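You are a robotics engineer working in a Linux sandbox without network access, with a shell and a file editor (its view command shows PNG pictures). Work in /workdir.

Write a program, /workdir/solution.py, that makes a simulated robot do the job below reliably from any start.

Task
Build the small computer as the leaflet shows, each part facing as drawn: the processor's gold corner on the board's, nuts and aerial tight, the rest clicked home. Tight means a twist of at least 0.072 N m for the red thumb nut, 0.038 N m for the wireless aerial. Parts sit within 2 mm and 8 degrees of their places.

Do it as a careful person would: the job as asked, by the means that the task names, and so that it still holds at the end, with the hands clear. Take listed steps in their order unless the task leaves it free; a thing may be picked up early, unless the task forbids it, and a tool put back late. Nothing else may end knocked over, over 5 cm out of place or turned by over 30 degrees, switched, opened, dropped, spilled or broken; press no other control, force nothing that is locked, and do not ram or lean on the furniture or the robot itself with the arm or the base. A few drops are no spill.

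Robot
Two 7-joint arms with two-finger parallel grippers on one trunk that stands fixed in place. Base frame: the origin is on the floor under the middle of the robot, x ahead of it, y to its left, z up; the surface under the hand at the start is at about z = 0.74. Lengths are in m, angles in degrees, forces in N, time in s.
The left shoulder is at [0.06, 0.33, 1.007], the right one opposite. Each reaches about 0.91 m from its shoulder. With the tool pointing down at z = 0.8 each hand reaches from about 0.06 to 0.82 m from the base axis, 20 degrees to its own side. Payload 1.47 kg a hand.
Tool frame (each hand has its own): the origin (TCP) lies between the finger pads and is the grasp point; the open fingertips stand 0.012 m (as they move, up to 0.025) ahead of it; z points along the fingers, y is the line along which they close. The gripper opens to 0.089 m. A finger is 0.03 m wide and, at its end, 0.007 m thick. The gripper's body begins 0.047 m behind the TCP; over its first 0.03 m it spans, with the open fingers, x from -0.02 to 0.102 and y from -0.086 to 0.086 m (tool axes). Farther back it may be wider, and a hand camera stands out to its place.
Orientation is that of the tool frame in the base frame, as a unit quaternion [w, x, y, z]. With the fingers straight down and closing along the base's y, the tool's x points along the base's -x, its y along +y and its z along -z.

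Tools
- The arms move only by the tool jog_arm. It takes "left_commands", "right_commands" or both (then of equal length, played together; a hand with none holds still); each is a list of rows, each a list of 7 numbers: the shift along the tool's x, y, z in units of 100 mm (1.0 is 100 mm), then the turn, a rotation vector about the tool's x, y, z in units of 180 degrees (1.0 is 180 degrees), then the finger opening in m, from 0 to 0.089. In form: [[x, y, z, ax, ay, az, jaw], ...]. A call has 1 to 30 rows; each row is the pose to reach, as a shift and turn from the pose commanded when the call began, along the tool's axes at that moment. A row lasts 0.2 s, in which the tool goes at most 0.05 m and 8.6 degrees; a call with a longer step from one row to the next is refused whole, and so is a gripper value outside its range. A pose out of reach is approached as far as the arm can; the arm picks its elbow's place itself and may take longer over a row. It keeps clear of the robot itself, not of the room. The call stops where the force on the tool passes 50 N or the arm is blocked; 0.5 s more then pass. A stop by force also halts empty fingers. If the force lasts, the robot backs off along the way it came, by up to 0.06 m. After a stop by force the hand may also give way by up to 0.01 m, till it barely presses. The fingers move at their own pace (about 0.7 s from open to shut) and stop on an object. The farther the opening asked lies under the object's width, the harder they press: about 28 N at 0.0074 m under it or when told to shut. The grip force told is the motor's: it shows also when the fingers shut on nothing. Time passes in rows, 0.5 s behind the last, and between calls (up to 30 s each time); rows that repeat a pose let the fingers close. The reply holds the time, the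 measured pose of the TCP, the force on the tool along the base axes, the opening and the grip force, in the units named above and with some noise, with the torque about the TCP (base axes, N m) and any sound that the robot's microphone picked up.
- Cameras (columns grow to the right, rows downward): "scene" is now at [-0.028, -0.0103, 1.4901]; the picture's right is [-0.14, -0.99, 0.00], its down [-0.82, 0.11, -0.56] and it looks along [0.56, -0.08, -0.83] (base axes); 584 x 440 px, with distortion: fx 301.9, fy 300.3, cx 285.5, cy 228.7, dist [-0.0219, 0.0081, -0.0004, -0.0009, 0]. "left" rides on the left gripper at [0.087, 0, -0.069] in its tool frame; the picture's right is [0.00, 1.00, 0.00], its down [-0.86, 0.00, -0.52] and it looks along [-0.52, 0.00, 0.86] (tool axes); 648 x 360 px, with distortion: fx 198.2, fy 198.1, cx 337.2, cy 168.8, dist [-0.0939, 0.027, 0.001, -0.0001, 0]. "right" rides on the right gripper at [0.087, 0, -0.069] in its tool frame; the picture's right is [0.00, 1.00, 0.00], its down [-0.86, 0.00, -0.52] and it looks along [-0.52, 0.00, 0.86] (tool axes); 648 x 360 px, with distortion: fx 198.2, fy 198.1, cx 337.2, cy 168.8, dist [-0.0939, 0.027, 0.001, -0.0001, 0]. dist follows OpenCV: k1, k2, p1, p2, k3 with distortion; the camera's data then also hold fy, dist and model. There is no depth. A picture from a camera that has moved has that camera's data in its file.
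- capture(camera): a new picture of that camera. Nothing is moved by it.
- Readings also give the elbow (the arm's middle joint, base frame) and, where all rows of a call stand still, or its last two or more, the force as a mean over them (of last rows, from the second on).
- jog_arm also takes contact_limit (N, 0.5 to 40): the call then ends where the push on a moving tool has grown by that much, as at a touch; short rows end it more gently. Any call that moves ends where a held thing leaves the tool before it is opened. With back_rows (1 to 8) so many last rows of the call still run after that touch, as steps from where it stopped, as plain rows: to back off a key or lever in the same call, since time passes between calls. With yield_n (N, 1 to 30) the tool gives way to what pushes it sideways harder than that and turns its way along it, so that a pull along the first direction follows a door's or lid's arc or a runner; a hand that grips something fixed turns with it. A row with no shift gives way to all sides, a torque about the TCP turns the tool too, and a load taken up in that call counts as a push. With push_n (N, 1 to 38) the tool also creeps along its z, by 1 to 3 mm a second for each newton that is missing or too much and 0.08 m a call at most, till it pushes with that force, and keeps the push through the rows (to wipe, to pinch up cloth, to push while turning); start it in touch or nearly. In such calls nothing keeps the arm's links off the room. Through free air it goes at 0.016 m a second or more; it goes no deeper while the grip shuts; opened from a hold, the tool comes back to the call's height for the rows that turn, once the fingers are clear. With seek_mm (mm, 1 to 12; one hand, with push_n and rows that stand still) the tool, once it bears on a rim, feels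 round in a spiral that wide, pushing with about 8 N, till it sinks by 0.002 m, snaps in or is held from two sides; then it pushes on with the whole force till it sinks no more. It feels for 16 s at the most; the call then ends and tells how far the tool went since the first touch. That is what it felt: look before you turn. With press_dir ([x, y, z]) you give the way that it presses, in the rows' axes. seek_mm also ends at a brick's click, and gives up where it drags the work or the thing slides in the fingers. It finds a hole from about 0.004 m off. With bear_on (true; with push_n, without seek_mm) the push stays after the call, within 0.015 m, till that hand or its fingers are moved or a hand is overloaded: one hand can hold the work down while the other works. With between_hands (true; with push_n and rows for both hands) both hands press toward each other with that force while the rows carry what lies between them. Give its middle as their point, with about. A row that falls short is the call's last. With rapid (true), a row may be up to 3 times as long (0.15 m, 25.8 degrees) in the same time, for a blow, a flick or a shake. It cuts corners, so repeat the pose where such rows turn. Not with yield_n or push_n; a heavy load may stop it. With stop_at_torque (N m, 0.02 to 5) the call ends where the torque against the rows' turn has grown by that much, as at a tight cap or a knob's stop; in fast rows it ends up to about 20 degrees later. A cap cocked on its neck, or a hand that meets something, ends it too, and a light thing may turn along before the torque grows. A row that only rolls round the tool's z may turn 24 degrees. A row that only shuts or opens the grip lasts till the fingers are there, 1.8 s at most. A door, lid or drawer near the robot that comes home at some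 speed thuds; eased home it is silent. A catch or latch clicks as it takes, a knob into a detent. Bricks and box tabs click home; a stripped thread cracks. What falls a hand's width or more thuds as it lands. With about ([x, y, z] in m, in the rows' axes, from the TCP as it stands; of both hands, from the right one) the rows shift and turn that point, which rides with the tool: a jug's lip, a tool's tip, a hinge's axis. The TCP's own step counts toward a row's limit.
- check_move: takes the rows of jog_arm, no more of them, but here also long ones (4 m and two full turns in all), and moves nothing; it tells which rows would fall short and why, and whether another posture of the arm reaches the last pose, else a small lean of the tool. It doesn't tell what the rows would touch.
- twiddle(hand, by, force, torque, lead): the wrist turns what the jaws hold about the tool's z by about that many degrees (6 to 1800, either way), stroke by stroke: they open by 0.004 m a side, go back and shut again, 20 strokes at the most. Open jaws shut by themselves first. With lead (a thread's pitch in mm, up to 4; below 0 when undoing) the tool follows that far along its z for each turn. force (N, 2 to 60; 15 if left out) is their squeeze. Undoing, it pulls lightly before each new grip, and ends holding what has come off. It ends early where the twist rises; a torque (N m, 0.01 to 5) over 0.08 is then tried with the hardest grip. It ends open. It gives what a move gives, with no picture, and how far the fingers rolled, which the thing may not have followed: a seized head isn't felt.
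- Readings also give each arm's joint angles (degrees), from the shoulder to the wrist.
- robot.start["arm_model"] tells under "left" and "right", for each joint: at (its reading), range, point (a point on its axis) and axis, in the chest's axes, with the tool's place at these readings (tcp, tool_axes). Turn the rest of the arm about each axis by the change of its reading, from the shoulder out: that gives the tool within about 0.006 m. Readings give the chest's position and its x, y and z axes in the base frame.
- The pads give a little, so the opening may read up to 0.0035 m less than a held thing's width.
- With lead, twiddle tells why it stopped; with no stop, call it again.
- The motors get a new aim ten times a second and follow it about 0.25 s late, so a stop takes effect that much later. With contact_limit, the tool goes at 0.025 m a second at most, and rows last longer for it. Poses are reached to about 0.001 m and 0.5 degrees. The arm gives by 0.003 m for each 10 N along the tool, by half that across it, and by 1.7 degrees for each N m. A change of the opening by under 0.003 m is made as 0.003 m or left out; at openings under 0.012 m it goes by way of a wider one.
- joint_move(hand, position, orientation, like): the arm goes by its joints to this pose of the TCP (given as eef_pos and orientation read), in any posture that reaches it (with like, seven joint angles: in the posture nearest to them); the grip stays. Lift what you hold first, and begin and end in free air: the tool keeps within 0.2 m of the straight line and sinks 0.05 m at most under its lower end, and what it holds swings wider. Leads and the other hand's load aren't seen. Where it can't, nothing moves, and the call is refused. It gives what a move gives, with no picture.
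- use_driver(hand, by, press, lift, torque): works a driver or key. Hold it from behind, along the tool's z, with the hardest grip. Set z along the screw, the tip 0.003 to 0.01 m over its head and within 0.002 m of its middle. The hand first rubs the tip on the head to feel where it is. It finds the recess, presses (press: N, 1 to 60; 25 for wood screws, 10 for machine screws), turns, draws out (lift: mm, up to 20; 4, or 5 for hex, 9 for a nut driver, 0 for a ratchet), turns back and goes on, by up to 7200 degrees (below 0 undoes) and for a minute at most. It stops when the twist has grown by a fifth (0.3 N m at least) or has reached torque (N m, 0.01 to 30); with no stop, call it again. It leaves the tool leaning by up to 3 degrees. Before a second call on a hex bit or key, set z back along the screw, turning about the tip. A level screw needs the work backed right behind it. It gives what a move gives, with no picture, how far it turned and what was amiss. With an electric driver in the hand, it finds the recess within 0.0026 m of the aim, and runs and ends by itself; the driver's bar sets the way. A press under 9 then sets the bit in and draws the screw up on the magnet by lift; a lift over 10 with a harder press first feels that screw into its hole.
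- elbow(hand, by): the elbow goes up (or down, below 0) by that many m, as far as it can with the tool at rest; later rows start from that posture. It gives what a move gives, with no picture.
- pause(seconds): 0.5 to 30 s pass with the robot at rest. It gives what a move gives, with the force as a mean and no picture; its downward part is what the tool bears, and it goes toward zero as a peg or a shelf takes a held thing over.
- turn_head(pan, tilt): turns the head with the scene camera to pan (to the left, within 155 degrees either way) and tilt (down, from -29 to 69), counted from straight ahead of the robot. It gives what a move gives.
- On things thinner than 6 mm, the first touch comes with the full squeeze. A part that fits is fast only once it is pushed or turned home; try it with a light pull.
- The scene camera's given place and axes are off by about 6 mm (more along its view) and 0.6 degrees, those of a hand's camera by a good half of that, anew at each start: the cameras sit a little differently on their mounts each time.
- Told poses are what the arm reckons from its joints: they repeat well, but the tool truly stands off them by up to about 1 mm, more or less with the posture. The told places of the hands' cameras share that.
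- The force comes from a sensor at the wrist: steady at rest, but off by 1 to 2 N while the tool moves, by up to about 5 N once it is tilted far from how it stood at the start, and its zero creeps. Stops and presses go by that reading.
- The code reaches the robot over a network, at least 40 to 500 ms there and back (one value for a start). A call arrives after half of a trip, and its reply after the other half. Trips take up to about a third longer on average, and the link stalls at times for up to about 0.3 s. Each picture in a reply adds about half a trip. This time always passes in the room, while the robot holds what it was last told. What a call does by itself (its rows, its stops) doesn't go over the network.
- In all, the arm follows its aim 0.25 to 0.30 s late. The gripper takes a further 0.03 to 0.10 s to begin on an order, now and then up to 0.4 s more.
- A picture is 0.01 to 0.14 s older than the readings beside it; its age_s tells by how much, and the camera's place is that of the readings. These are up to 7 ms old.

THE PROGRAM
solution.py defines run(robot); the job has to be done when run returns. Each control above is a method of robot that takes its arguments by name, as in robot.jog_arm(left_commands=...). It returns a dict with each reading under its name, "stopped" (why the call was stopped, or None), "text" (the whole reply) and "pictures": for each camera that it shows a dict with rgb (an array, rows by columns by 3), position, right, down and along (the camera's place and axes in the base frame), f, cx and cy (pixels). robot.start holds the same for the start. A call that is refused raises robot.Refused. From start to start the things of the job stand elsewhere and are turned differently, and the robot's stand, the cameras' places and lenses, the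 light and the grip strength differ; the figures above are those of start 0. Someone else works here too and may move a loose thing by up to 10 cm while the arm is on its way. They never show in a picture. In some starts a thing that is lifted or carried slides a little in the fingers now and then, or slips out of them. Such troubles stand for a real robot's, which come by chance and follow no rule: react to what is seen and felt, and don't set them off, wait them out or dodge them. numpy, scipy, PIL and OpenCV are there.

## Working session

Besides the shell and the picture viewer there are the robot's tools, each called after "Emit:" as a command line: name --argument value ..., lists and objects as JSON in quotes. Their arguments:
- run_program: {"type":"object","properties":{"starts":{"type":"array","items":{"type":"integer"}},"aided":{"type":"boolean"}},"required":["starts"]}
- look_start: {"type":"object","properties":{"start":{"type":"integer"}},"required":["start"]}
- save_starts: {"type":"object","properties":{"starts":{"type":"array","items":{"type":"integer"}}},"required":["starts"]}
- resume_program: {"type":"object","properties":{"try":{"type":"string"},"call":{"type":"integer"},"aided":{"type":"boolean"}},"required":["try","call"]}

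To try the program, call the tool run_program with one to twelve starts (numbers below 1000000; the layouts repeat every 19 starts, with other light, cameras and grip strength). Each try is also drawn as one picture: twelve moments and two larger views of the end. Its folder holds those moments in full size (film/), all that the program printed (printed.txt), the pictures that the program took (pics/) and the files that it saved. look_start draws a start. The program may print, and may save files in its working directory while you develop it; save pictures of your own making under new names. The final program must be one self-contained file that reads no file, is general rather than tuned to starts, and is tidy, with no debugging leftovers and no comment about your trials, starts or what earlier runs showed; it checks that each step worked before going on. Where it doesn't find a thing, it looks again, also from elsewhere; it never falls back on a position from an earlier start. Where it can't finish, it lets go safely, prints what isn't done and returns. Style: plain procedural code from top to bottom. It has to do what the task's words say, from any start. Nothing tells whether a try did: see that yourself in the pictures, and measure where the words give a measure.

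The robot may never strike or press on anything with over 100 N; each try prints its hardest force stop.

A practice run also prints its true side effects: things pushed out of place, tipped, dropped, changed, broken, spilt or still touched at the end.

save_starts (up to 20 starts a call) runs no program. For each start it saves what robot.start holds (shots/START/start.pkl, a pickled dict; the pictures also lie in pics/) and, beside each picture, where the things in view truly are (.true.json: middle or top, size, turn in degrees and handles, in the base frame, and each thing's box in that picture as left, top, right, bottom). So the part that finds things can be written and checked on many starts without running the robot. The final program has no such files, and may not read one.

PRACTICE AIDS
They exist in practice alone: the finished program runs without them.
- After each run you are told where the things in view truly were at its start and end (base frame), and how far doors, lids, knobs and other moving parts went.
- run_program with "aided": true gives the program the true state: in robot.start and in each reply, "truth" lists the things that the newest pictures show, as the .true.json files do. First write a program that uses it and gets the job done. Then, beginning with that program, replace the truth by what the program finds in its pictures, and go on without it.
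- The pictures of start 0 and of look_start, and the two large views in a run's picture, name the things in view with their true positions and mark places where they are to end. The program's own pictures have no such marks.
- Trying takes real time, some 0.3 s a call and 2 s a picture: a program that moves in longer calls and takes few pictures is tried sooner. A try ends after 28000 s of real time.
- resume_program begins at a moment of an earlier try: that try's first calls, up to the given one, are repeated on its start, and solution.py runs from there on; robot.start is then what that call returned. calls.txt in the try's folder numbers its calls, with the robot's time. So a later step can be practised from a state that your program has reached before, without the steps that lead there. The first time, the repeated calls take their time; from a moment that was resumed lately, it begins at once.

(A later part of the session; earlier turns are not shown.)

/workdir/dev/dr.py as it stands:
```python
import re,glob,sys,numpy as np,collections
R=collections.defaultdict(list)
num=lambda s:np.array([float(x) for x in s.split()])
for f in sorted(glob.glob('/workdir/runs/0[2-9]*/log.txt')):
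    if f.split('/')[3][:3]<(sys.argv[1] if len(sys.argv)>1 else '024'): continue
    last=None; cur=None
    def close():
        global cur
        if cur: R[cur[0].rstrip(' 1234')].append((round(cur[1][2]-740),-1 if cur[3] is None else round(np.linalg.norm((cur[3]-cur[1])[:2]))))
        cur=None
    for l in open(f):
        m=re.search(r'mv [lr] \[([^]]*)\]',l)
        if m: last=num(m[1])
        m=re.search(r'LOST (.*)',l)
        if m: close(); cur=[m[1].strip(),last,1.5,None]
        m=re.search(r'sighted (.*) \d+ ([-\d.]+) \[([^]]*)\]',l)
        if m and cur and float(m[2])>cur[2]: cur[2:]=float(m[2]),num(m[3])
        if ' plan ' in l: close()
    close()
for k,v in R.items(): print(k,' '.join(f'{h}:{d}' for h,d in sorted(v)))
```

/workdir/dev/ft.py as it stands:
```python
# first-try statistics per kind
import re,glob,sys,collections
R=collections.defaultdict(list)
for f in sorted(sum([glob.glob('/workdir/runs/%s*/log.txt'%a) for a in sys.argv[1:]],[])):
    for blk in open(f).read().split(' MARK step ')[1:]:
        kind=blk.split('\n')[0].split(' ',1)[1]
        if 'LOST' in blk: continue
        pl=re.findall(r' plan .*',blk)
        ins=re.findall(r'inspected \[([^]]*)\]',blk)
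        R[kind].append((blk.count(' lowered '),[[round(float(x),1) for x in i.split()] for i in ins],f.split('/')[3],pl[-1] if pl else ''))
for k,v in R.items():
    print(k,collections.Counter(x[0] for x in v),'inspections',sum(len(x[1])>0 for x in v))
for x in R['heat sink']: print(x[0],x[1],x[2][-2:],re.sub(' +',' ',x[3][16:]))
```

View /workdir/pics/a.png

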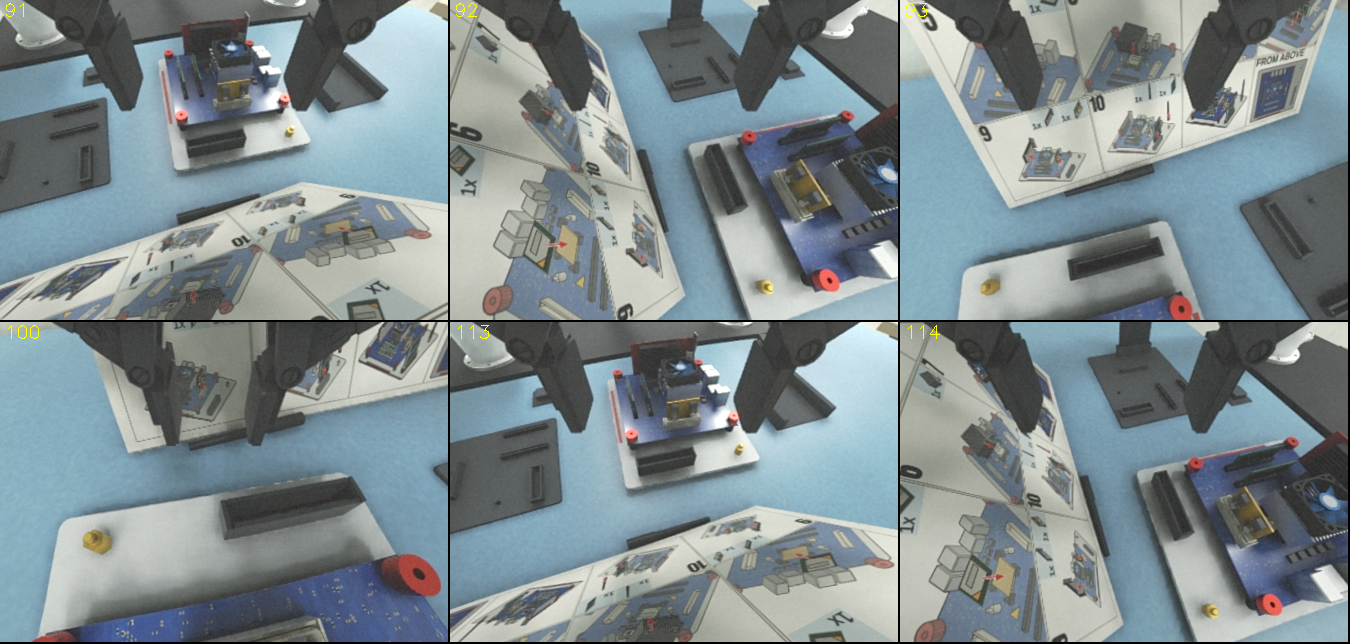

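```bash
cd /workdir && cat src/h_job.py && cat src/e_motion.py
```

```text
# ---------------------------------------------------------------- fitting

PROBES = [(1.6, 0), (-1.6, 0), (0, 1.6), (0, -1.6), (3.2, 0), (-3.2, 0),
          (1.6, 1.6), (1.6, -1.6), (-1.6, 1.6), (-1.6, -1.6)]


def off_seat(job, name, seat):
    """How far a part is from its seat: sideways, upward and in its turn."""
    off = inverse(job["poses"]["frame"] @ seat) @ job["poses"][name]
    yaw = min(abs(wrap(heading(off) - yaw)) for yaw in seat_turns(name)) * (kind_of(name) not in ROUND)
    return length(off[:2, 3]), off[2, 3], max(tilt(off), yaw)


def is_seated(job, name, seat):
    aside, above, turned = off_seat(job, name, seat)
    return aside < 1.8 and abs(above) < 1.5 and turned < (1.2 if name == "board" else 4)


def note_seated(job, name, seat):
    job["poses"][name], job["rides on"][name] = job["poses"]["frame"] @ seat, "frame"


def bring_over(job, hand, seat, entry):
    """Carries the held part to just over its seat. Gives the tool's pose with the part seated, if it got there."""
    name = hand["holds"]

    def tool_at(yaw):
        return job["poses"]["frame"] @ seat @ turn(z=yaw) @ inverse(hand["load"])

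    def cost(yaw):
        tool = tool_at(yaw)
        tight = crowding(shift(z=4) @ tool, hand["held_width"], things_round(job, name, tool))[0]
        if kind_of(name) in TWISTS:
            return tight + reach_cost(hand, tool) + abs(arm_at(hand, tool @ turn(z=100))[1]) / 20
        return tight + reach_cost(hand, tool) - tool[:2, 0] @ (tool - job["poses"]["frame"])[:2, 3] / 100
    yaw = min(seat_turns(name), key=cost)
    if name == "board":
        # The board would hide the frame from right above.
        view = view_from(job, hand, shift(*(55 * job["poses"]["frame"][:3, 1] + [0, 0, 25])) @ tool_at(yaw))
        job["frame lost"] = not fit_group(job, "frame", [view])
    if hand["holds"]:
        travel(job, hand, shift(z=entry + 14) @ tool_at(yaw))
    if not hand["holds"]:
        return None
    view = take_view(hand)
    if name == "board":
        note_slip(job, hand, slip_in(view, hand, view["tool"])[0])
    else:
        job["frame lost"] = not fit_group(job, "frame", [view])
    if kind_of(name) in RINGS:
        slip, edges = slip_in(view, hand, view["tool"])
        if edges < 0.6 or abs(slip[0]) > 3:
            return None
    return None if job["frame lost"] else tool_at(yaw)


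def height_over(hand, tool):
    return hand["pose"][2, 3] - tool[2, 3]


def lower_onto(hand, tool, entry):
    """Brings the held part down on its seat from just above, till it bears on something."""
    if height_over(hand, tool) < entry + 8:
        above = at_height(tool, max(hand["pose"][2, 3], tool[2, 3] + entry) + 4)
        move(hand, at_height(hand["aim"], above[2, 3]), above, step=4, rest=1)
    elif not move(hand, shift(z=entry + 3) @ tool, step=4, rest=1, contact_limit=4):
        return
    if is_gripping(hand):
        move(hand, shift(z=-3) @ tool, step=1.5, contact_limit=3)


def slide_in(hand, tool, rim):
    """Leans lightly on a part that bears on its seat's rim. Tells whether it is past the rim."""
    if height_over(hand, tool) > rim - 2.5:
        push(hand, 4)
    if rim - 2.5 < height_over(hand, tool) < rim - 1.2:
        push(hand, 9)
    log("fed", to_six(inverse(tool) @ hand["pose"]), hand["force"], hand["torque"])  # DEV
    return height_over(hand, tool) < rim - 2.5


def start_thread(hand):
    """Gives the held part half a turn under a light push. Tells whether it then withstands a light pull."""
    start = hand["aim"]
    for _ in range(2):
        play(hand, [hand["aim"] @ turn(z=angle) for angle in range(10, 101, 10)], push_n=3)
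    bearing = hand["pose"]
    for rise in (1.5, 3):
        move(hand, shift(z=rise) @ bearing, rest=2)
        log("pulled", to_six(inverse(bearing) @ hand["pose"]), hand["force"])  # DEV
        if hand["force"][2] > 1.3:
            move(hand, bearing, rest=1)
            return True
    move(hand, at_height(start, bearing[2, 3] + 4))
    return False


def feed_in(job, hand, seat, entry):
    """Enters the held part at its seat: by sight, by sight again, then by feel. Gives the tool's pose when seated."""
    kind, rim, tool, away = kind_of(hand["holds"]), entry, None, 1
    for attempt, (x, y) in enumerate([(0, 0), (0, 0), *PROBES]):
        if attempt == 1 and kind in (*TOPS, "aerial") and not inspect_load(job, hand):
            break
        if attempt < 2:
            tool = bring_over(job, hand, seat, entry)
        if tool is None:
            break
        lower_onto(hand, tool @ shift(away * x, y), entry)
        if not still_holds(job, hand):
            break
        log("lowered", to_six(inverse(tool) @ hand["pose"]), hand["force"])  # DEV
        if kind == "processor" or (start_thread(hand) if kind in TWISTS else slide_in(hand, tool, rim)):
            return tool
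        if not still_holds(job, hand) or (attempt > 0 and height_over(hand, tool) > entry + 4):
            break
        if attempt == 1:
            rim, away = max(rim, height_over(hand, tool)), -1 if hand["torque"][1] > 0 else 1
    return None


def tighten(hand, twist):
    """Screws the held part down till the twist is reached twice running. Tells whether it was."""
    tight, start, turns = 0, hand["pose"][2, 3], 0
    for _ in range(7):
        reply = hand["robot"].twiddle(hand=hand["name"], by=1800, force=25, torque=twist, lead=PITCH)
        note_readings(hand, reply)
        log_move(hand, hand["pose"], "twiddle stop", reply)  # DEV
        hand.update(holds=None, opening=hand["width"])
        tight = tight + 1 if "rose to the torque" in str(reply["stopped"]) else 0
        if tight == 2:
            break
        turns += reply.get("fingers rolled", 0) / 360
        height = start - min(PITCH * turns, 4)
        if hand["pose"][2, 3] < height - 0.7:
            move(hand, at_height(hand["aim"], height))
    return tight == 2


def push_home(hand, tool, clicks):
    """Pushes harder and harder till there have been more clicks or the fingers slide. Tells whether it clicked."""
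    for force in (12, 24, 38):
        if hand["clicks"] == clicks and height_over(hand, tool) > -2.5 - force / 12:
            push(hand, force)
    return hand["clicks"] > clicks


def press_home(job, hand, name):
    """Presses a part in its seat with the fingertips. Tells whether it clicked or went all the way."""
    opening, clicks = max(hand["held_width"] - 13, 0), hand["clicks"]
    top = apply(job["poses"][name], TOPS[kind_of(name)])
    tool = pointing(top, wrist_angles(hand, hand["aim"])[0]) @ shift(0, 0 if opening else 3.7, -tip_depth(opening))
    move(hand, at_height(hand["aim"], tool[2, 3] + 30), shift(z=30) @ tool, step=10)
    set_opening(hand, opening)
    touched = not move(hand, shift(z=-3) @ tool, step=3, contact_limit=3) and height_over(hand, tool) < 8
    log("touched", to_six(inverse(tool) @ hand["pose"]), hand["force"], hand["torque"])  # DEV
    home = touched and (push_home(hand, tool, clicks) or abs(height_over(hand, tool)) < 0.8)
    log("pressed", home, to_six(inverse(tool) @ hand["pose"]), hand["force"])  # DEV
    relax(hand)
    move(hand, shift(z=30) @ hand["aim"], step=10)
    return home


def seen_in_seat(job, name, seat, view):
    """Tells whether the view shows a part in its seat."""
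    kind, pose = kind_of(name), job["poses"][name]
    others, leeway = things_round(job, name, pose), [1, 1, 1, 2, 2, 0.01 if kind in ROUND else 2]
    job["poses"][name], edges = refine(SHAPES[kind], pose, [view], leeway, others)
    colours = likeness(SHAPES[kind], job["poses"][name], [view], others)
    log("seated", name, to_six(inverse(pose) @ job["poses"][name]), "edges %.2f colours %.2f" % (edges, colours))  # DEV
    seen = edges + colours > 1.15 and is_seated(job, name, seat)
    note_seated(job, name, seat)
    return seen


def fit_part(job, hand, seat, tool, clicks):
    """Sends a part that has entered its seat home and lets go of it. Tells whether it is home.

    The clicks are those that the hand had heard before the part entered.
    """
    name, kind = hand["holds"], kind_of(hand["holds"])
    clicked = kind in TOPS and push_home(hand, tool, clicks)
    tight = kind not in TWISTS or tighten(hand, TWISTS[kind])
    log("home", clicked, tight, to_six(inverse(tool) @ hand["pose"]), hand["force"])  # DEV
    let_go(hand, 45)
    note_seated(job, name, seat)
    view = take_view(hand)
    fit_group(job, "frame", [view])
    if (clicked or press_home(job, hand, name)) if kind in TOPS else (tight and seen_in_seat(job, name, seat, view)):
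        return True
    if kind in TWISTS and tight:
        job["tight"].add(name)
    forget(job, name)
    return False


# ---------------------------------------------------------------- the job


def may_lie_under_board(job, name):
    board = (SHAPES["board"], job["poses"]["board"])
    return name not in job["poses"] or clearance(shape_of(name), shift(z=20) @ job["poses"][name], [board]) < -1


def set_board_aside(job):
    """Takes the board off its stand, to get at what lies under its rim."""
    job["board aside"] = True
    plan = take_hold(job, "board", BOARD_SEAT)
    if plan and lift(job, plan["hand"]):
        put_down(job, plan["hand"])
    look_again(job, "board")


def find_part(job, name):
    """Makes sure that the places of the frame and of a part are noted and the part is free. Tells whether they are."""
    if job["frame lost"]:
        job["frame lost"] = not find_group_again(job, "frame")
    job["just found"] = name if name not in job["poses"] and look_again(job, name) else None
    if kind_of(name) == "spacer" and not job["board aside"] and may_lie_under_board(job, name):
        set_board_aside(job)
        return find_part(job, name)
    return name in job["poses"] and not job["frame lost"]


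def try_to_fit(job, name, seat, entry):
    """One try at a step, from taking the part to checking it in its seat. Tells whether it is home."""
    kind = kind_of(name)
    if (kind not in (*TOPS, *TWISTS) or name in job["tight"]) and is_seated(job, name, seat):
        note_seated(job, name, seat)
        return True
    plan = take_hold(job, name, seat)
    if not plan:
        return False
    hand, (aside, above, turned) = plan["hand"], off_seat(job, name, seat)
    if kind in TWISTS and plan["grip"]["use"] == "fitting" and aside < 2 and above < entry + 1 and turned < 8:
        return fit_part(job, hand, seat, shift(z=-above) @ hand["pose"], hand["clicks"])
    if not lift(job, hand):
        return False
    if plan["grip"]["use"] != "fitting":
        hand = plan["next_grip"] and change_hands(job, hand, plan["next_grip"])
        if not hand or kind in STURDY:
            return False
    if plan["next_grip"] and not inspect_load(job, hand):
        return False
    clicks = hand["clicks"]
    tool = feed_in(job, hand, seat, entry)
    return tool is not None and fit_part(job, hand, seat, tool, clicks)


def next_part(job, kind, seat):
    """A part of a kind that isn't fitted yet; of the spacers or nuts, the one nearest to the seat."""
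    names = [name for name in PARTS if kind_of(name) == kind and job["rides on"].get(name) != "frame"]
    known = [name for name in names if name in job["poses"] and name in LOOSE]
    return min(known, key=lambda name: off_seat(job, name, seat)[0], default=names[0])


def do_step(job, kind, seat, entry):
    """Fits the next part of a kind. Tells whether it is home."""
    name, job["failed"], searches = next_part(job, kind, seat), [], 0
    for _ in range(9):
        if not find_part(job, name):
            searches += 1
        elif try_to_fit(job, name, seat, entry):
            return True
        for hand in job["hands"]:
            if still_holds(job, hand):
                put_down(job, hand)
        if searches == 2:
            break
    return False


def run(robot):
    job = {"hands": [new_hand(robot, "left"), new_hand(robot, "right")], "poses": {}, "rides on": {}, "last seen": {},
           "failed": [], "tight": set(), "just found": None, "frame lost": False, "board aside": False,
           "chance": np.random.default_rng(0)}
    job = resumed(job, robot)  # DEV
    steps = list(STEPS)
    for hand in job["hands"] * (not job["poses"]):  # DEV
    #FINAL for hand in job["hands"]:
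        unwind(hand)
    if job["poses"] or any(take_stock(job, offset) for offset in (0, 25, -20)):  # DEV
    #FINAL if any(take_stock(job, offset) for offset in (0, 25, -20)):
        while steps and (skip_step(job, len(STEPS) - len(steps), steps[0][0]) or do_step(job, *steps[0])):  # DEV
        #FINAL while steps and do_step(job, *steps[0]):
            steps.pop(0)
    else:
        print("The pictures don't show the frame, the board and the holder.")
    for hand in job["hands"]:
        park(job, hand)
    print("Not done: " + ", ".join(kind for kind, _, _ in steps) if steps else "The computer is built.")


# ---------------------------------------------------------------- moving the arms

DOWN = turn(y=180)
WIDE_OPEN = 89.0
EASY_POSTURE = [-35, -37, 0, 134, 0, 83, -35]
GIVE = np.array([0.15, 0.15, 0.3])
MOUNT = shift(87, 0, -69) @ turn(y=-31.17) @ turn(z=90)
UPPER_ARM, FOREARM, WRIST_OFFSET, WRIST_BEHIND = 298, 351, 76, 247


def new_hand(robot, name):
    side = 1 if name == "left" else -1
    hand = {"robot": robot, "name": name, "side": side, "shoulder": np.array([60, 330 * side, 1007]),
            "table end": 600, "clicks": 0, "opening": WIDE_OPEN, "holds": None,
            "camera": {"mount": MOUNT, "error": np.eye(4), "gains": np.ones(3)}}
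    note_readings(hand, robot.start)
    return hand


def note_readings(hand, reply):
    name = hand["name"]
    hand["pose"] = shift(*(1000 * np.array(reply[name + "_eef_pos"])))
    hand["pose"][:3, :3] = Rotation.from_quat(np.roll(reply[name + "_orientation"], -1)).as_matrix()
    hand["width"], hand["joints"] = 1000 * reply[name + "_width"], reply[name + "_joint angles"]
    hand["elbow"] = 1000 * np.array(reply[name + "_elbow"]) - hand["shoulder"]
    hand["force"] = np.array(reply[name + "_force"]) @ hand["pose"][:3, :3]
    hand["torque"] = np.array(reply[name + "_wrist_torque"]) @ hand["pose"][:3, :3]
    hand["aim"] = hand["pose"] @ shift(*(-GIVE * hand["force"]))
    hand["clicks"] += any(sound in str(reply.get("heard")) for sound in ("snap", "click"))
    hand["reply"] = reply  # DEV


def pointing(position, yaw, lean=(0.0, 0.0)):
    """The tool pointing down, turned about the vertical and then leant about a level axis."""
    return shift(*position) @ turn(*lean) @ turn(z=yaw) @ DOWN


def arm_at(hand, pose):
    """At a tool pose with the elbow up: the wrist's distance from the shoulder, its roll, and the elbow's x."""
    back, elbow = apply(pose, [0, 0, -WRIST_BEHIND]) - hand["shoulder"], np.array([0, 0, UPPER_ARM])
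    for _ in range(2):
        offset = square_to(elbow - back, pose[:3, 2])
        wrist = back + WRIST_OFFSET * offset
        stretch = length(wrist)
        along = np.clip((stretch ** 2 + UPPER_ARM ** 2 - FOREARM ** 2) / (2 * stretch), -UPPER_ARM, UPPER_ARM)
        elbow = along * wrist / stretch + np.sqrt(UPPER_ARM ** 2 - along ** 2) * square_to([0, 0, 1], wrist / stretch)
    return stretch, np.degrees(np.arctan2(-offset @ pose[:3, 1], -offset @ pose[:3, 0])), elbow[0]


def reach_cost(hand, tool):
    """How awkward a tool pose is for the arm, which should keep before its shoulder and within the table's ends."""
    stretch, roll, elbow = arm_at(hand, tool)
    wrist, camera = hand["side"] * apply(tool, [(0, 0, -WRIST_BEHIND), (110, 0, -90)])[:, 1] - hand["table end"]
    return (abs(roll) / 100 + max(abs(roll) - 145, 0) + (180 - tilt(tool)) / 15
            + max(stretch - 490, 160 - stretch, 0) / 25 + max(stretch - 630, 2 * (138 - stretch), 0) / 2
            + max(-elbow - 100, 0) / 20 + max(wrist + 60, camera, 0) / 2)


def easiest_yaw(hand, position):
    """The yaw at which the wrist of a hand that points down is in the middle of its range."""
    x, y = position[:2] - hand["shoulder"][:2]
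    return np.degrees(np.arctan2(y, x)) + 180 * hand["side"]


def wrist_angles(hand, pose):
    """The yaw, within the wrist's range, and the lean of a tool pose."""
    lean = unit(np.cross([0, 0, -1], pose[:3, 2])) * (180 - tilt(pose))
    near = easiest_yaw(hand, apply(pose, [0, 0, -WRIST_BEHIND])) + arm_at(hand, pose)[1]
    return np.r_[near + wrap(heading(turn(*-lean) @ pose @ DOWN) - near), lean[:2]]


def line_to(hand, start, goal, step):
    """Poses for one row each along a straight line, slower at both ends."""
    begin, end = (np.r_[pose[:3, 3], wrist_angles(hand, pose)] for pose in (start, goal))
    way = end - begin
    count = int(np.ceil(max(length(way[:3]) / step, length(way[3:]) / 7.5, 0.1)))
    shares = [1.0] if count < 2 else np.r_[np.arange(0.5, count), count] / count
    line = [pointing(at[:3], at[3], at[4:]) for at in begin + np.outer(shares, way)]
    return [at for before, pose in zip([start, *line], line) for at in halved_if_long(before, pose)]


def lines_through(hand, goals, step):
    return [pose for start, goal in zip((hand["aim"], *goals), goals) for pose in line_to(hand, start, goal, step)]


def halved_if_long(start, goal):
    way = to_six(inverse(start) @ goal)
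    return [start @ from_six(way / 2), goal] if length(way[3:]) > 8 else [goal]


def rows_for(hand, path):
    """Tool poses as the argument of a call. Rows count from the pose last aimed at, and turn on past half a turn."""
    steps = np.array([to_six(inverse(hand["aim"]) @ pose) / np.repeat([100, 180], 3) for pose in path])
    for before, step in zip(steps, steps[1:]):
        if length(step[3:] - before[3:]) > 1:
            step[3:] -= 2 * unit(step[3:])
    return {hand["name"] + "_commands": [[*step, hand["opening"] / 1000] for step in steps.tolist()]}


def reaches(hand, *goals):
    """Whether the arm, going through the goals from where it is, can reach the last."""
    path = []
    for start, goal in zip((hand["aim"], *goals), goals):
        line = line_to(hand, start, goal, 45)
        path += line[::-1 - len(line) * len(goals) // 28][::-1]
    try:
        reply = hand["robot"].check_move(**rows_for(hand, path))
    except hand["robot"].Refused:
        return False
    log("check", reply["text"]) if "every row" not in reply["text"] else 0  # DEV
    return f" {len(path)} (" not in reply.get(hand["name"] + " hand would fall short", "")


def play(hand, path, **options):
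    """Runs tool poses as rows. Gives the reason why they were stopped, if any."""
    for row in range(0, len(path), 22):
        part, before = path[row:row + 22], hand["pose"]
        try:
            reply = hand["robot"].jog_arm(**rows_for(hand, part), **options)
        except hand["robot"].Refused:
            log("REFUSED")  # DEV
            return "refused"
        note_readings(hand, reply)
        log_move(hand, part[-1], options, reply)  # DEV
        miss = to_six(inverse(hand["aim"]) @ part[-1])
        faith = 0.7 if apart(before, hand["pose"]) > 2 else 1
        hand["aim"] = hand["aim"] @ from_six(faith * miss * (abs(miss) < np.repeat([1.5, 0.8], 3)))
        if reply["stopped"] or (length(miss) > 4 and "push_n" not in options):
            return reply["stopped"] or "fell short"
    return ""


def move(hand, *goals, step=45.0, rest=0, **options):
    """Moves through the goals in straight lines and stays for a number of rows. Tells whether nothing stopped it."""
    path = lines_through(hand, goals, step)
    stopped = play(hand, path + path[-1:] * rest, **options)
    if "left the tool" in stopped:
        set_opening(hand, hand["opening"])
        if not hand["holds"] or is_gripping(hand):
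            nearest = np.argmin([apart(hand["aim"], goal) for goal in goals])
            return move(hand, *goals[nearest:], step=step, rest=rest, **options)
    return not stopped


def unwind(hand):
    """Turns the wrist half way back to the middle of its range."""
    play(hand, [hand["aim"] @ turn(z=hand["side"] * hand["joints"][6] * row / 8) for row in (1, 2, 3, 4)])


def keep_elbow_up(hand):
    """Raises an elbow that has swung aside, to keep it clear of the room."""
    x, y = unit((apply(hand["pose"], [0, 0, -WRIST_BEHIND]) - hand["shoulder"])[:2])
    if not -100 < hand["side"] * hand["elbow"] @ [-y, x, 0] < 50:
        before = hand["pose"], hand["elbow"], hand["joints"]  # DEV
        with contextlib.suppress(hand["robot"].Refused):
            note_readings(hand, hand["robot"].elbow(hand=hand["name"], by=0.3))
        log("  elbow", hand["name"][0], to_six(inverse(before[0]) @ hand["pose"]), before[1] @ [-y, x, 0] // 1, hand["elbow"] @ [-y, x, 0] // 1, before[2], hand["joints"], hand["reply"]["stopped"])  # DEV


def cruise(hand, way):
    """Follows way points through free air in short legs, minding the elbow. Tells whether nothing stopped it."""
    for leg in np.array_split(way, 1 + len(way) // 11):
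        if not move(hand, *(leg if hand["holds"] else leg[-1:])):
            return False
        keep_elbow_up(hand)
    return True


def set_opening(hand, opening):
    hand["opening"] = float(np.clip(opening, 0, WIDE_OPEN))
    play(hand, [hand["aim"]] * 2)


def is_gripping(hand):
    return hand["width"] > hand["opening"] + 0.9


def push(hand, force):
    """Pushes along the tool for a second."""
    play(hand, [hand["aim"] @ shift(*(GIVE * hand["force"])[:2])] * 5, push_n=force)


def relax(hand):
    """Gives way till the tool hardly presses on anything."""
    for _ in range(3):
        if length(hand["force"]) > 4:
            move(hand, hand["pose"], step=5, rest=1)


def take_view(hand):
    picture = hand["robot"].capture(camera=hand["name"])["pictures"][hand["name"]]
    log_view(hand, picture)  # DEV
    told = shift(*(1000 * np.array(picture["position"])))
    told[:3, :3] = Rotation.from_matrix(np.c_[picture["right"], picture["down"], picture["along"]]).as_matrix()
    return make_view({"picture": picture, "told": told, "reading": hand["pose"], "opening": hand["width"]},
                     hand["camera"])
```

```bash
cd /workdir && cat src/b_models.py && cat dev/rt.py && cat dev/p1.py && python3 dev/ft.py 038; python3 dev/dr.py 038 | tail -40
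```

```text
# ---------------------------------------------------------------- the kit

TABLE = 740.0
STUDS = [(x - 20, y) for x, y in square(77)]
HOLDER_SLOTS = [(98, -20, 7.8, 39.4, 0, 23), (-65, -64, 37, 3.6, 0, 8), (-65, -18, 37, 3.6, 0, 8),
                (-85, 48, 8, 28, 0, 8), (33, 6, 3.6, 32, 0, 8)]
PORTS = [(-37.7, -23, 27), (-18.8, -1.4, 29), (2.8, 21.1, 15), (26.2, 39.8, 27)]

# All parts have the frame's axes when they are fitted: x toward the drive's dock, y away from the red stripe.
SHAPES = {
    "frame": [top_only(plate(124.7, 99.6, 8, -5, 0, "white")), box(-85, 45, -96.5, -91.5, 0, 0.2, "red"),
              hollow(block(102, -40, 7.9, 39.4, 0, 23)),
              rod(104, 70, 5.5, 0, 12, "gold"), rod(104, 70, 3, 12, 17.5, "gold"),
              *[rod(x, y, 2, 0, 20.5, "metal") for x, y in STUDS]],
    "leaflet": placed([box(-207, 207, 0, 310, -3, 0, "white")], turn(x=61)),
    "holder": [plate(114.8, 84.8, 6, -3, 0), *[hollow(faint(block(*slot))) for slot in HOLDER_SLOTS]],
    "stand": [block(0, 0, 60, 60, -26.6, -23.6), *[block(x, 0, 5, 60, -23.6, -1.6) for x in (-55, 55)]],
    "pedestal": [block(0, 0, 25, 25, -14, -11.5), block(0, 0, 13, 13, -11.5, 0)],
    "spacer": [rod(0, 0, 6.55, 0, 14)],
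    "board": [block(0, 0, 85, 85, -1.6, 0, "blue"), *[rod(x, y, 5.1, 0, 0.1, "gold") for x, y in square(77)],
              block(0, 14, 16.6, 16.6, 3.8, 4, "gold"),
              *[faint(block(x, y + 14, 5.5, 5.5, 0, 3.7)) for x, y in square(17)],
              prism([(-34.2, -20.1), (-18.8, -20.1), (-34.2, -4.6)], 0, 0.1, "gold"),
              block(0, -40, 36.7, 3.6, 0, 7), block(0, -64, 36.7, 3.6, 0, 7),
              block(-64, 0, 3.6, 30.9, 0, 10, "white"), block(64, 0, 7.2, 27.5, 0, 12.2, "white"),
              *[rod(x, 14, 3.8, 0, 11.5, "white") for x in (-35, 35)],
              *[faint(rod(x, 14, 1.9, 11.5, 20, "white")) for x in (-35, 35)],
              *[block(12.08 * k, 50.8, 3.6, 3.6, 0, 5, "metal") for k in range(-2, 3)],
              *[faint(box(x0, x1, 63, 85, 0, top - 0.2, "metal")) for x0, x1, top in PORTS],
              *[box(x0, x1, 63, 85, top - 0.2, top, "white") for x0, x1, top in PORTS]],
    "nut": [rod(0, 0, 8.05, 3, 13, "red"), rod(0, 0, 5, 0, 3, "red"),
            rod(0, 0, 2.1, 13, 13.1, "hole"), rod(0, 0, 2.1, -0.1, 0, "hole")],
    "processor": [block(0, 0, 18.8, 18.8, 0, 1.4, "green"), faint(block(0, 0, 15.3, 15.3, 1.4, 4.1, "white")),
                  block(0, 0, 15.3, 15.3, 4.1, 4.2, "white"),
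                  prism([(-15.3, -15.3), (-3.5, -15.3), (-15.3, -3.5)], 4.2, 4.3, "gold")],
    "heat sink": [block(0, 0, 26.8, 27, 2.2, 29.3, "any"), block(0, 0, 26.8, 27, 29.3, 29.5, "metal"),
                  *[faint(block(0, y, 26.5, 0.1, 2.5, 29, "metal")) for y in (-27, 27)],
                  block(0, 0, 27, 27, 2, 2.2, "white"), block(0, 0, 15, 15, 0, 2, "gold"),
                  *[block(x, 0, 7.5, 7, 2, 5, "white") for x in (-34.5, 34.5)],
                  *[block(x, 0, 2.3, 2.3, 1.9, 5.1, "hole") for x in (-35, 35)],
                  *[block(x, y, 3.7, 3.7, 29.5, 29.7) for x, y in square(20)],
                  *[faint(rod(x, y, 1.7, 29.7, 34.5)) for x, y in square(20)]],
    "fan": [plate(25, 25, 4.9, 0, 14.6), faint(rod(0, 0, 17, 14.6, 14.65, "blue")), rod(0, 0, 6, 14.65, 14.7, "white"),
            faint(rod(0, 0, 17, -0.05, 0, "blue")),
            faint(block(0, 0, 17, 2, -0.1, 0)), faint(block(0, 0, 2, 17, -0.1, 0))],
    "memory": [block(0, 0, 34, 0.7, 3.5, 30, "green"), block(0, 0, 34, 0.7, 0, 3.5, "gold"),
               *[faint(block(x, 0, 5.5, 1.9, 11, 25)) for x in (-23.4, -7.8, 7.8, 23.4)],
               box(-29, 5.1, -2.1, -1.9, 12.6, 23.8, "white")],
    "graphics card": [box(-0.8, 0.8, -50, 55.6, 8, 62.2, "red"), faint(box(-0.8, 0.8, -28, 28, 3.8, 8, "red")),
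                      box(-0.8, 0.8, -28, -18, 0, 3.8, "gold"), box(-0.8, 0.8, -14, 28, 0, 3.8, "gold"),
                      box(0.8, 12, -35.9, 29.8, 16.9, 56.8), box(-4.7, 13.8, 55.6, 56.6, 12.1, 70.4, "metal"),
                      box(0.8, 7.4, 44.3, 55.6, 26.3, 41.8, "metal")],
    "power module": [block(0, 0, 4.2, 24.9, 0, 13, "white"), box(-3.6, -1.9, -23, 23, 13, 40, "gold"),
                     faint(box(-1.9, 5.5, -19, 19, 14, 37))],
    "aerial": [rod(0, 0, 6.1, 0, 22), faint(rod(0, 0, 5.6, 22, 36)), rod(0, 0, 4.5, 36, 65), rod(0, 0, 3.9, 65, 100)],
    "drive": [block(0, 0, 3.3, 34.9, 0, 100), box(3.3, 3.5, -28.5, 28.5, 50.3, 59.5, "green"),
              faint(box(3.3, 3.5, -20, 20, 64, 86, "metal"))],
}

LYING_FACE_UP = turn(y=-90)
LYING_FACE_DOWN = turn(y=90)

# How each thing rests on the table, and the step and range of the turns in which to look for it.
RESTS = {"frame": ([shift(z=12)], 6, 360), "board": ([shift(z=26.6)], 6, 360), "holder": ([shift(z=3)], 6, 360),
         "leaflet": ([shift(z=3) @ turn(z=-135)], 3, 90), "spacer": ([shift()], 360, 360), "nut": ([shift()], 360, 360),
         "processor": ([shift(z=14)], 15, 360), "heat sink": ([shift()], 10, 180), "fan": ([shift()], 10, 90),
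         "graphics card": ([shift(35, 0, 4) @ LYING_FACE_UP, shift(-35, 0, 13) @ LYING_FACE_DOWN], 10, 360)}

IN_HOLDER = {"memory 1": shift(-65, -64, 3), "memory 2": shift(-65, -18, 3), "power module": shift(-85, 48, 1),
             "aerial": shift(-30, 60, 3), "drive": shift(98, -20, 1)}

# Where a thing looks otherwise from afar than its shape tells: the leaflet's foot and the filled holder.
LOOKS = {"leaflet": [box(-207, 207, 0, 24, 0, 3, "white"), box(-225, 225, 24, 50, 20, 30, "white")],
         "holder": SHAPES["holder"] + [block(-65, -64, 34, 5, 0, 23, "green"), block(-65, -18, 34, 5, 0, 23, "green"),
                                       block(-87, 48, 4, 23, 0, 25, "gold")]}

# The grips with which parts are fitted: where the fingertips are in the part, the yaws, the width and how shaky it is.
ANY_YAW = range(0, 180, 15)
GRIPS = {"spacer": [((0, 0, 2.5), ANY_YAW, 13, 0)],
         "nut": [((0, 0, 3), ANY_YAW, 16, 0)],
         "board": [((0, -52, 0.8), [0], 31.2, 0), ((0, -52, 0.8), [90], 73.4, 0)],
         "processor": [((0, 0, -1.5), [0, 90], 37.6, 0), ((0, 0, 1.5), [0, 90], 30.6, 4)],
         "heat sink": [((0, 0, 10), [0], 54, 0), ((0, 0, 15), [90], 54, 3)],
         "fan": [((0, 0, 2.5), [0, 90], 50, 0), ((0, 0, 7), [0, 90], 50, 3)],
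         "memory": [((0, 0, 15.5), [0], 3.8, 0)],
         "graphics card": [((5.6, 0, 38), [90], 12.8, 0)],
         "power module": [((0.7, 0, 17), [90], 8.6, 0)],
         "aerial": [((0, 0, 48), ANY_YAW, 9, 0)],
         "drive": [((0, 0, 50), [90], 7, 0), ((0, 0, 66), [90], 7, 3)]}
RINGS = ("spacer", "nut")
ROUND = (*RINGS, "aerial")
STURDY = (*RINGS, "board", "processor", "heat sink", "fan")

# Where else a part can be pinched: a point, the axis along which the fingers close and the width.
PINCHES = {"spacer": [((0, 0, 7), 1, 13), ((0, 0, 7), 2, 14)],
           "nut": [((0, 0, 8), 1, 16), ((0, 0, 6.5), 2, 13)],
           "board": [],
           "processor": [((0, 0, 0.7), axis, 37.6) for axis in (0, 1)] + [((0, 0, 2.1), 2, 4.2)],
           "heat sink": [((0, 0, 15), 1, 54), ((0, 0, 22), 0, 53.2), ((0, 0, 14.7), 2, 29.5)],
           "fan": [((0, 0, 7.3), axis, 50) for axis in (0, 1)]
           + [((x, y, 7.3), 2, 14.6) for x, y in [(17, 0), (0, 17), (-17, 0), (0, -17)]],
           "memory": [((0, 0, 15), 0, 68)]
           + [((x, 0, z), axis, width) for x in (-23.4, 0, 23.4) for z, axis, width in [(15, 2, 30), (18, 1, 3.8)]],
           "graphics card": [((6.4, -3, 36.9), 1, 65.7), ((6.4, -3, 36.9), 2, 40), ((6.4, -29, 36.9), 2, 40),
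                             ((6.4, 23, 36.9), 2, 40), ((0, -44, 35.1), 2, 54.2), ((0, -24, 31.1), 2, 62.2),
                             ((0, 22, 31.1), 2, 62.2), ((5.6, -27, 36.9), 0, 12.8), ((5.6, -3, 25), 0, 12.8)],
           "power module": [((0, 0, 6.5), 1, 49.8), ((-2.7, 0, 30), 1, 46),
                            ((-2.7, 0, 20), 2, 40), ((0, 0, 6.5), 0, 8.4)],
           "aerial": [((0, 0, 16), 1, 12.2), ((0, 0, 53), 1, 9), ((0, 0, 82), 1, 7.8)],
           "drive": [((0, 0, z), 1, 69.8) for z in (20, 45, 80)] + [((0, y, 25), 0, 7) for y in (-20, 20)]}

# Where a fingertip presses each part home, and the twist in N m to which the screwed ones are tightened.
TOPS = {"heat sink": (0, 0, 29.5), "fan": (0, 0, 14.6), "memory": (0, 0, 30),
        "graphics card": (0, 0, 62.2), "power module": (-2.7, 0, 40), "drive": (0, 0, 100)}
TWISTS = {"nut": 0.12, "aerial": 0.09}
PITCH = 0.7

# The leaflet's steps: each part, its seat in the frame, and how far over the seat it begins to enter.
BOARD_SEAT = shift(-20, 0, 15.6)
STEPS = [*[("spacer", shift(x, y), 20.7) for x, y in STUDS],
         ("board", BOARD_SEAT, 6.7),
         *[("nut", shift(x, y, 15.6), 5.1) for x, y in STUDS],
         ("processor", BOARD_SEAT @ shift(0, 14, 3.8), 4.5),
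         ("heat sink", BOARD_SEAT @ shift(0, 14, 8.8), 7.7),
         ("fan", BOARD_SEAT @ shift(0, 14, 38.8), 5),
         ("memory", BOARD_SEAT @ shift(0, -40, 2.4), 5),
         ("memory", BOARD_SEAT @ shift(0, -64, 2.4), 5),
         ("graphics card", BOARD_SEAT @ shift(-64, 0, 2.4), 8),
         ("power module", BOARD_SEAT @ shift(64, 0, 2.4), 10.6),
         ("aerial", shift(104, 70, 13.4), 5),
         ("drive", shift(102, -40, 3), 20)]
# rt.py RUN...: routes of loads at each step's mark
from p1 import *
import time,glob
ims=[]
for run in sys.argv[1:]:
  im=np.full((700,1200,3),255,np.uint8); P=lambda p:(int(600-p[1]),int(850-p[0]))
  for n,f in enumerate(sorted(glob.glob('/workdir/runs/%s/mark_*.pkl'%run),key=lambda f:int(f.split('_')[-1][:-4]))):
    job,ex=pickle.load(open(f,'rb')); kind,seat,entry=STEPS[ex['number']]
    name=next(name for name in PARTS if kind_of(name)==kind and job['rides on'].get(name)!='frame')
    if n==0:
        cv2.polylines(im,[np.array([P(p) for p in job['table']['corners'][:4]])],True,(0,0,0))
        for k,p in job['poses'].items(): cv2.polylines(im,[cv2.convexHull(np.array([P(q) for q in corners_of(shape_of(k),p)]))],True,(130,130,130))
    if name not in job['poses']: continue
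    plan=plan_pick(job,name,seat); h=plan['hand']; g=plan['grip']
    h.update(holds=name,load=inverse(g['tool']),width=g['width'],held_width=g['width']); h['aim']=h['pose']=shift(z=30)@job['poses'][name]@g['tool']
    tool=min((job['poses']['frame']@seat@turn(z=y)@g['tool'] for y in seat_turns(name)),key=lambda t:reach_cost(h,t))
    t=time.time(); way=route(job,h,shift(z=entry+14)@tool,0); t=time.time()-t
    hs=[bottom_of(shape_of(name),p@h['load'])-TABLE for p in way]
    print(run,name,'%.1fs'%t,' '.join('%.0f'%x for x in hs),'rows',len(lines_through(h,way[1:],45)),len(way)-1)
    cv2.polylines(im,[np.array([P(p[:3,3]) for p in way])],False,{'spacer':(0,0,0),'nut':(0,0,255)}.get(kind,(255,0,0)),2)
  ims.append(cv2.resize(im,None,fx=.6,fy=.6,interpolation=cv2.INTER_AREA))
cv2.imwrite('/tmp/rt.png',np.vstack([np.hstack(ims[i:i+2]) for i in range(0,len(ims),2)]))
# offline survey check + planner timing on recorded runs
from sf import *
import sf,sys
LINES=[]
sf.log=lambda *a:LINES.append(a)
def fake_hand(name):
    side=1 if name=='left' else -1
    p=pointing([300,500*side,TABLE+320],180*side)
    return {"name":name,"side":side,"shoulder":np.array([60,330*side,1007]),"pose":p,"aim":p,"width":89,"opening":89,"holds":None,"clicks":0}
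def job_of(R):
    cache='/tmp/job_%s.pkl'%R
    if os.path.exists(cache) and 'fresh' not in sys.argv: return pickle.load(open(cache,'rb'))
    fs=sorted(glob.glob('/workdir/runs/%s/snap_*'%R)); cam={}
    for f in fs[::-1]:
        d=load(f); cam.setdefault(d['cam'],d['camera'])
        if len(cam)==2: break
    vs=[V(f) for f in fs[:8]]; vs=[make_view(v,cam[v['d']['cam']]) for v in vs]
    job={"hands":[fake_hand('left'),fake_hand('right')],"poses":{"frame":load(fs[19])['poses']['frame']},"rides on":{},"last seen":{},"failed":[],"chance":np.random.default_rng(0)}
    t=time.time(); raw=[make_view(v,dict(cam[v['d']['cam']],error=np.eye(4))) for v in vs]
    fr,sc=spot(new_chart(raw,6),SHAPES['frame'],resting_poses('frame'))[0]
    find_fixtures(job,vs); find_loose(job,vs)
    old=load(fs[18])['poses']; out=[]
    for n,p in old.items():
        c=[q for m,q in job['poses'].items() if kind_of(m)==kind_of(n)]
        d=min([length((q-p)[:3,3]) for q in c],default=999)
        if d>1.5: out.append('%s %.1f'%(n,d))
    print(R,'frame %.2f'%sc,to_six(inverse(job['poses']['frame'])@fr)[[0,1,5]],'%.0fs'%(time.time()-t),len(job['poses']),len(old),out)
    print('   ',[(l[1],[s for _,s in l[2]][:5 if l[1] in('nut','spacer') else 2]) for l in LINES if l[0]=='spot']); LINES.clear()
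    pickle.dump(job,open(cache,'wb')); return job
RUNS=['021_start%d'%n for n in (0,1,2,4,5,6,7,8)]+['022_start%d'%n for n in range(9,15)]
if __name__=='__main__':
    for R in RUNS[int(sys.argv[1])::2]: job_of(R)
spacer Counter({1: 44}) inspections 0
board Counter({1: 11}) inspections 0
nut Counter({1: 43}) inspections 0
processor Counter({1: 10}) inspections 0
heat sink Counter({1: 9, 2: 1}) inspections 1
fan Counter({1: 10, 2: 1}) inspections 1
memory Counter({1: 20, 2: 2}) inspections 2
power module Counter({1: 11}) inspections 0
aerial Counter({1: 10}) inspections 0
drive Counter({1: 9}) inspections 0
graphics card Counter({1: 10}) inspections 10
1 [] 78 right cost 4.6 54 64.0 [-168.66 0. 0. ] [ 0. -0. 31.67] fitting
1 [] 83 right cost 2.9 54 64.0 [-180.39 0. 0. ] [ 0. -0. 31.67] fitting
1 [] 90 right cost 4.1 54 64.0 [-93.33 0. 0. ] [ 0. -0. 31.67] fitting
1 [] 91 right cost 3.7 54 64.0 [-73.95 -0. 0. ] [ 0. -0. 31.67] fitting
1 [] 92 right cost 5.2 54 64.0 [-97.91 0.3 -0.61] [ 0. -0. 31.67] fitting
1 [] 93 right cost 5.8 54 64.0 [-121.08 -0. 0. ] [ 0. -0. 31.67] fitting
2 [[-0.1, -0.0, 6.7, -0.0, -0.2, -0.0]] 94 right cost 3.1 54 64.0 [-220.57 -0. -0. ] [-0. 0. 31.67] fitting
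1 [] 95 right cost 3.3 54 64.0 [-157.11 -0. 0. ] [ 0. -0. 31.67] fitting
1 [] 96 right cost 3.6 54 64.0 [-246.39 0.01 0.01] [-0. 0. 31.67] fitting
1 [] 97 right cost 4.6 54 64.0 [-168.55 0. 0.01] [ 0. -0. 31.67] fitting
graphics card 117:120 177:16
processor 72:6
aerial 106:72 125:18
nut 65:87
heat sink 62:8
drive 124:46
```

```bash
cd /workdir && ls runs | tail -15; grep -n -E "plan aerial|LOST|MISSED|closed aerial|sighted aerial" runs/038_start93/printed.txt | cut -c1-190 | head -50; grep -h " rough" runs/03[5-8]*/printed.txt | grep plan | cut -c1-150
```

```text
037_start86
037_start87
037_start88
037_start89
038_start78
038_start83
038_start90
038_start91
038_start92
038_start93
038_start94
038_start95
038_start96
038_start97
038_start98
```

```bash
cd /workdir && cat dev/devlog.py dev/mk.py; grep -n -A22 "^def tip_depth" src/*.py | cut -d- -f3- ; cat dev/p5.py
```

```text
import pickle, time, os
np.set_printoptions(suppress=True, linewidth=200, precision=2)
LOG = {"n": 0, "tag": "", "t": 0, "calls": 0}
def log(*a):
    with open("log.txt", "a") as f: print("%6.1f c%d" % (LOG["t"], LOG["calls"]), *a, file=f)
def log_view(hand, picture):
    d = dict(picture, cam=hand["name"], camera=dict(hand["camera"]), pose=hand["pose"], read={k: v for k, v in hand["reply"].items() if k not in ("pictures", "truth", "arm_model")},
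             poses=dict(LOG["job"]["poses"]), rides=dict(LOG["job"]["rides on"]), holds=hand["holds"], load=hand.get("load"), truth=LOG.get("truth"))
    pickle.dump(d, open("snap_%03d_%s.pkl" % (LOG["n"], LOG["tag"]), "wb")); log("view", LOG["n"], hand["name"]); LOG["n"] += 1
def log_move(hand, goal, options, reply):
    extra = {k: v for k, v in reply.items() if not k.startswith(("left", "right", "text", "truth", "time", "chest", "head", "pictures", "stopped in")) and v is not None}
    if "stopped" in extra: extra["stopped"] = extra["stopped"].split("; the commanded")[0][8:]
    log("  mv", hand["name"][0], goal[:3, 3].round(1), "err", to_six(inverse(goal) @ hand["pose"]), "F", hand["force"], "w %.1f" % hand["width"], options or "", extra or "")
class Counted:
    def __init__(s, r): s.r = r; s.start = r.start; s.Refused = r.Refused
    def __getattr__(s, n):
        def f(**k):
            LOG["calls"] += 1
            r = getattr(s.r, n)(**k); LOG["t"] = r.get("time", LOG["t"]); LOG["truth"] = r.get("truth")
            with open("texts.txt", "a") as o: print("c%d" % LOG["calls"], n, r["text"], file=o)
            return r
        return f
def strip(job): return dict(job, hands=[{k: v for k, v in h.items() if k not in ("robot", "reply")} for h in job["hands"]])
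def mark(job, what, extra={}):
    log("MARK", what); pickle.dump((strip(job), {k: v for k, v in extra.items() if k not in ("job", "hand")}), open("mark_%d.pkl" % LOG["calls"], "wb"))
def resumed(job, robot):
    if RESUME:
        import base64, zlib
        job, LOG["extra"] = pickle.loads(zlib.decompress(base64.b64decode(RESUME[1]))); LOG["calls"] = RESUME[0]
        for h in job["hands"]: note_readings(h, robot.start)
        if "seats" in job:
            LOG["extra"] = {"number": len(job["seats"]) - 1}
            job["rides on"] = {**dict.fromkeys(IN_HOLDER, "holder"), **{n: "frame" for n in job.pop("seats") if n != "frame"}}; job["last seen"] = {}
    for h in job["hands"]: h["robot"] = Counted(robot)
    LOG["job"] = job
    return job
SKIP = ()
def skip_step(job, number, kind):
    if number < LOG.get("extra", {}).get("number", 0) or kind in SKIP or number in SKIP: return True
    LOG["tag"] = kind.replace(" ", "_"); mark(job, "step %d %s" % (number, kind), {"number": number})
import sys,glob,re,base64,zlib
# mk.py            dev build;  mk.py RUN CALL [extra.py]  dev build that resumes;  mk.py final
a=sys.argv[1:]; parts=[open(f).read() for f in sorted(glob.glob('/workdir/src/*.py'))]
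if a==['final']:
    s=''.join(l for l in ''.join(parts).splitlines(True) if '# DEV' not in l).replace('#FINAL ','')
else:
    extra=[open(x).read() for x in a if x.endswith('.py')]; a=[x for x in a if not x.endswith('.py')]
    r=(int(a[1]),base64.b64encode(zlib.compress(open(f'/workdir/runs/{a[0]}/mark_{a[1]}.pkl','rb').read())).decode()) if a else None
    s=parts[0]+f'\nRESUME={r!r}\n'+open('/workdir/dev/devlog.py').read()+''.join(parts[1:]+extra)
compile(s,'s','exec'); open('/workdir/solution.py','w').write(s); print(len(s.splitlines()),'lines')
src/a_geometry.py:178:def tip_depth(opening):
    """How far the fingertips stand ahead of the TCP; they swing on 55 mm links."""
    return np.sqrt(55.0 ** 2 - min(opening / 2 - 9.0, 45) ** 2) - 30.3


@functools.lru_cache(maxsize=64)
def gripper_shape(opening):
    tip, half = tip_depth(opening), opening / 2
    solids = [box(-22, 22, -45, 45, -80, -45), box(-38, 38, -52, 52, -220, -80)]
    for side in (-1, 1):
        solids += [block(0, side * (half + 3.7), 15, 3.7, tip - 40, tip),
                   block(0, side * (half + 7), 8.5, 7, tip - 40, tip - 10.5),
                   block(0, side * (half + 10), 17, 10, tip - 60, tip - 36),
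                   block(0, side * (half + 16), 12, 12, tip - 70, tip - 42),
                   block(0, side * (half + 26), 10, 16, -100, tip - 56)]
    return solids
# p5.py RUN CALL NAME: plan costs at a mark
from p1 import *
job,_=pickle.load(open('/workdir/runs/%s/mark_%s.pkl'%tuple(sys.argv[1:3]),'rb')); name=sys.argv[3]; pose=job['poses'][name]; kind=kind_of(name); seat=next(s for k,s,_ in STEPS if k==kind)
print(pose[:3].round(2).tolist(),bottom_of(shape_of(name),pose))
grips=list(pinching_grips(kind,pose,things_round(job,name,pose,25))); rows=[]
fittings=fitting_grips(kind); costs=np.array([fitting_costs(job,name,seat,g) for g in fittings]).T; print(costs)
for g in grips+fittings:
    tool=pose@g['tool']; c,room=crowding(tool,g['width'],things_round(job,name,pose,220))
    worst=min((clearance(open_hand(g['width'],room),tool,[(shape_of(n),p)]),n) for n,p in job['poses'].items() if n!=name)
    rc=[reach_cost(h,tool) for h in job['hands']]; k=int(np.argmin(rc))
    ho=handing_over(job,job['hands'][k],g,zip(costs[1-k],fittings),60)[0]
    rows.append((c+g['shaky']+min(rc)+min(ho,35),'w%.0f crowd %.1f shaky %.1f reach %.1f %.1f over %.1f'%(g['width'],c,g['shaky'],*rc,ho),'%.1f %s'%worst,g['tool'][:3,3],round(180-tilt(tool)),g['use']))
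for r in sorted(rows,key=first)[:7]: print(*r[1:])
sf.log=print; plan_pick(job,name,seat)
```

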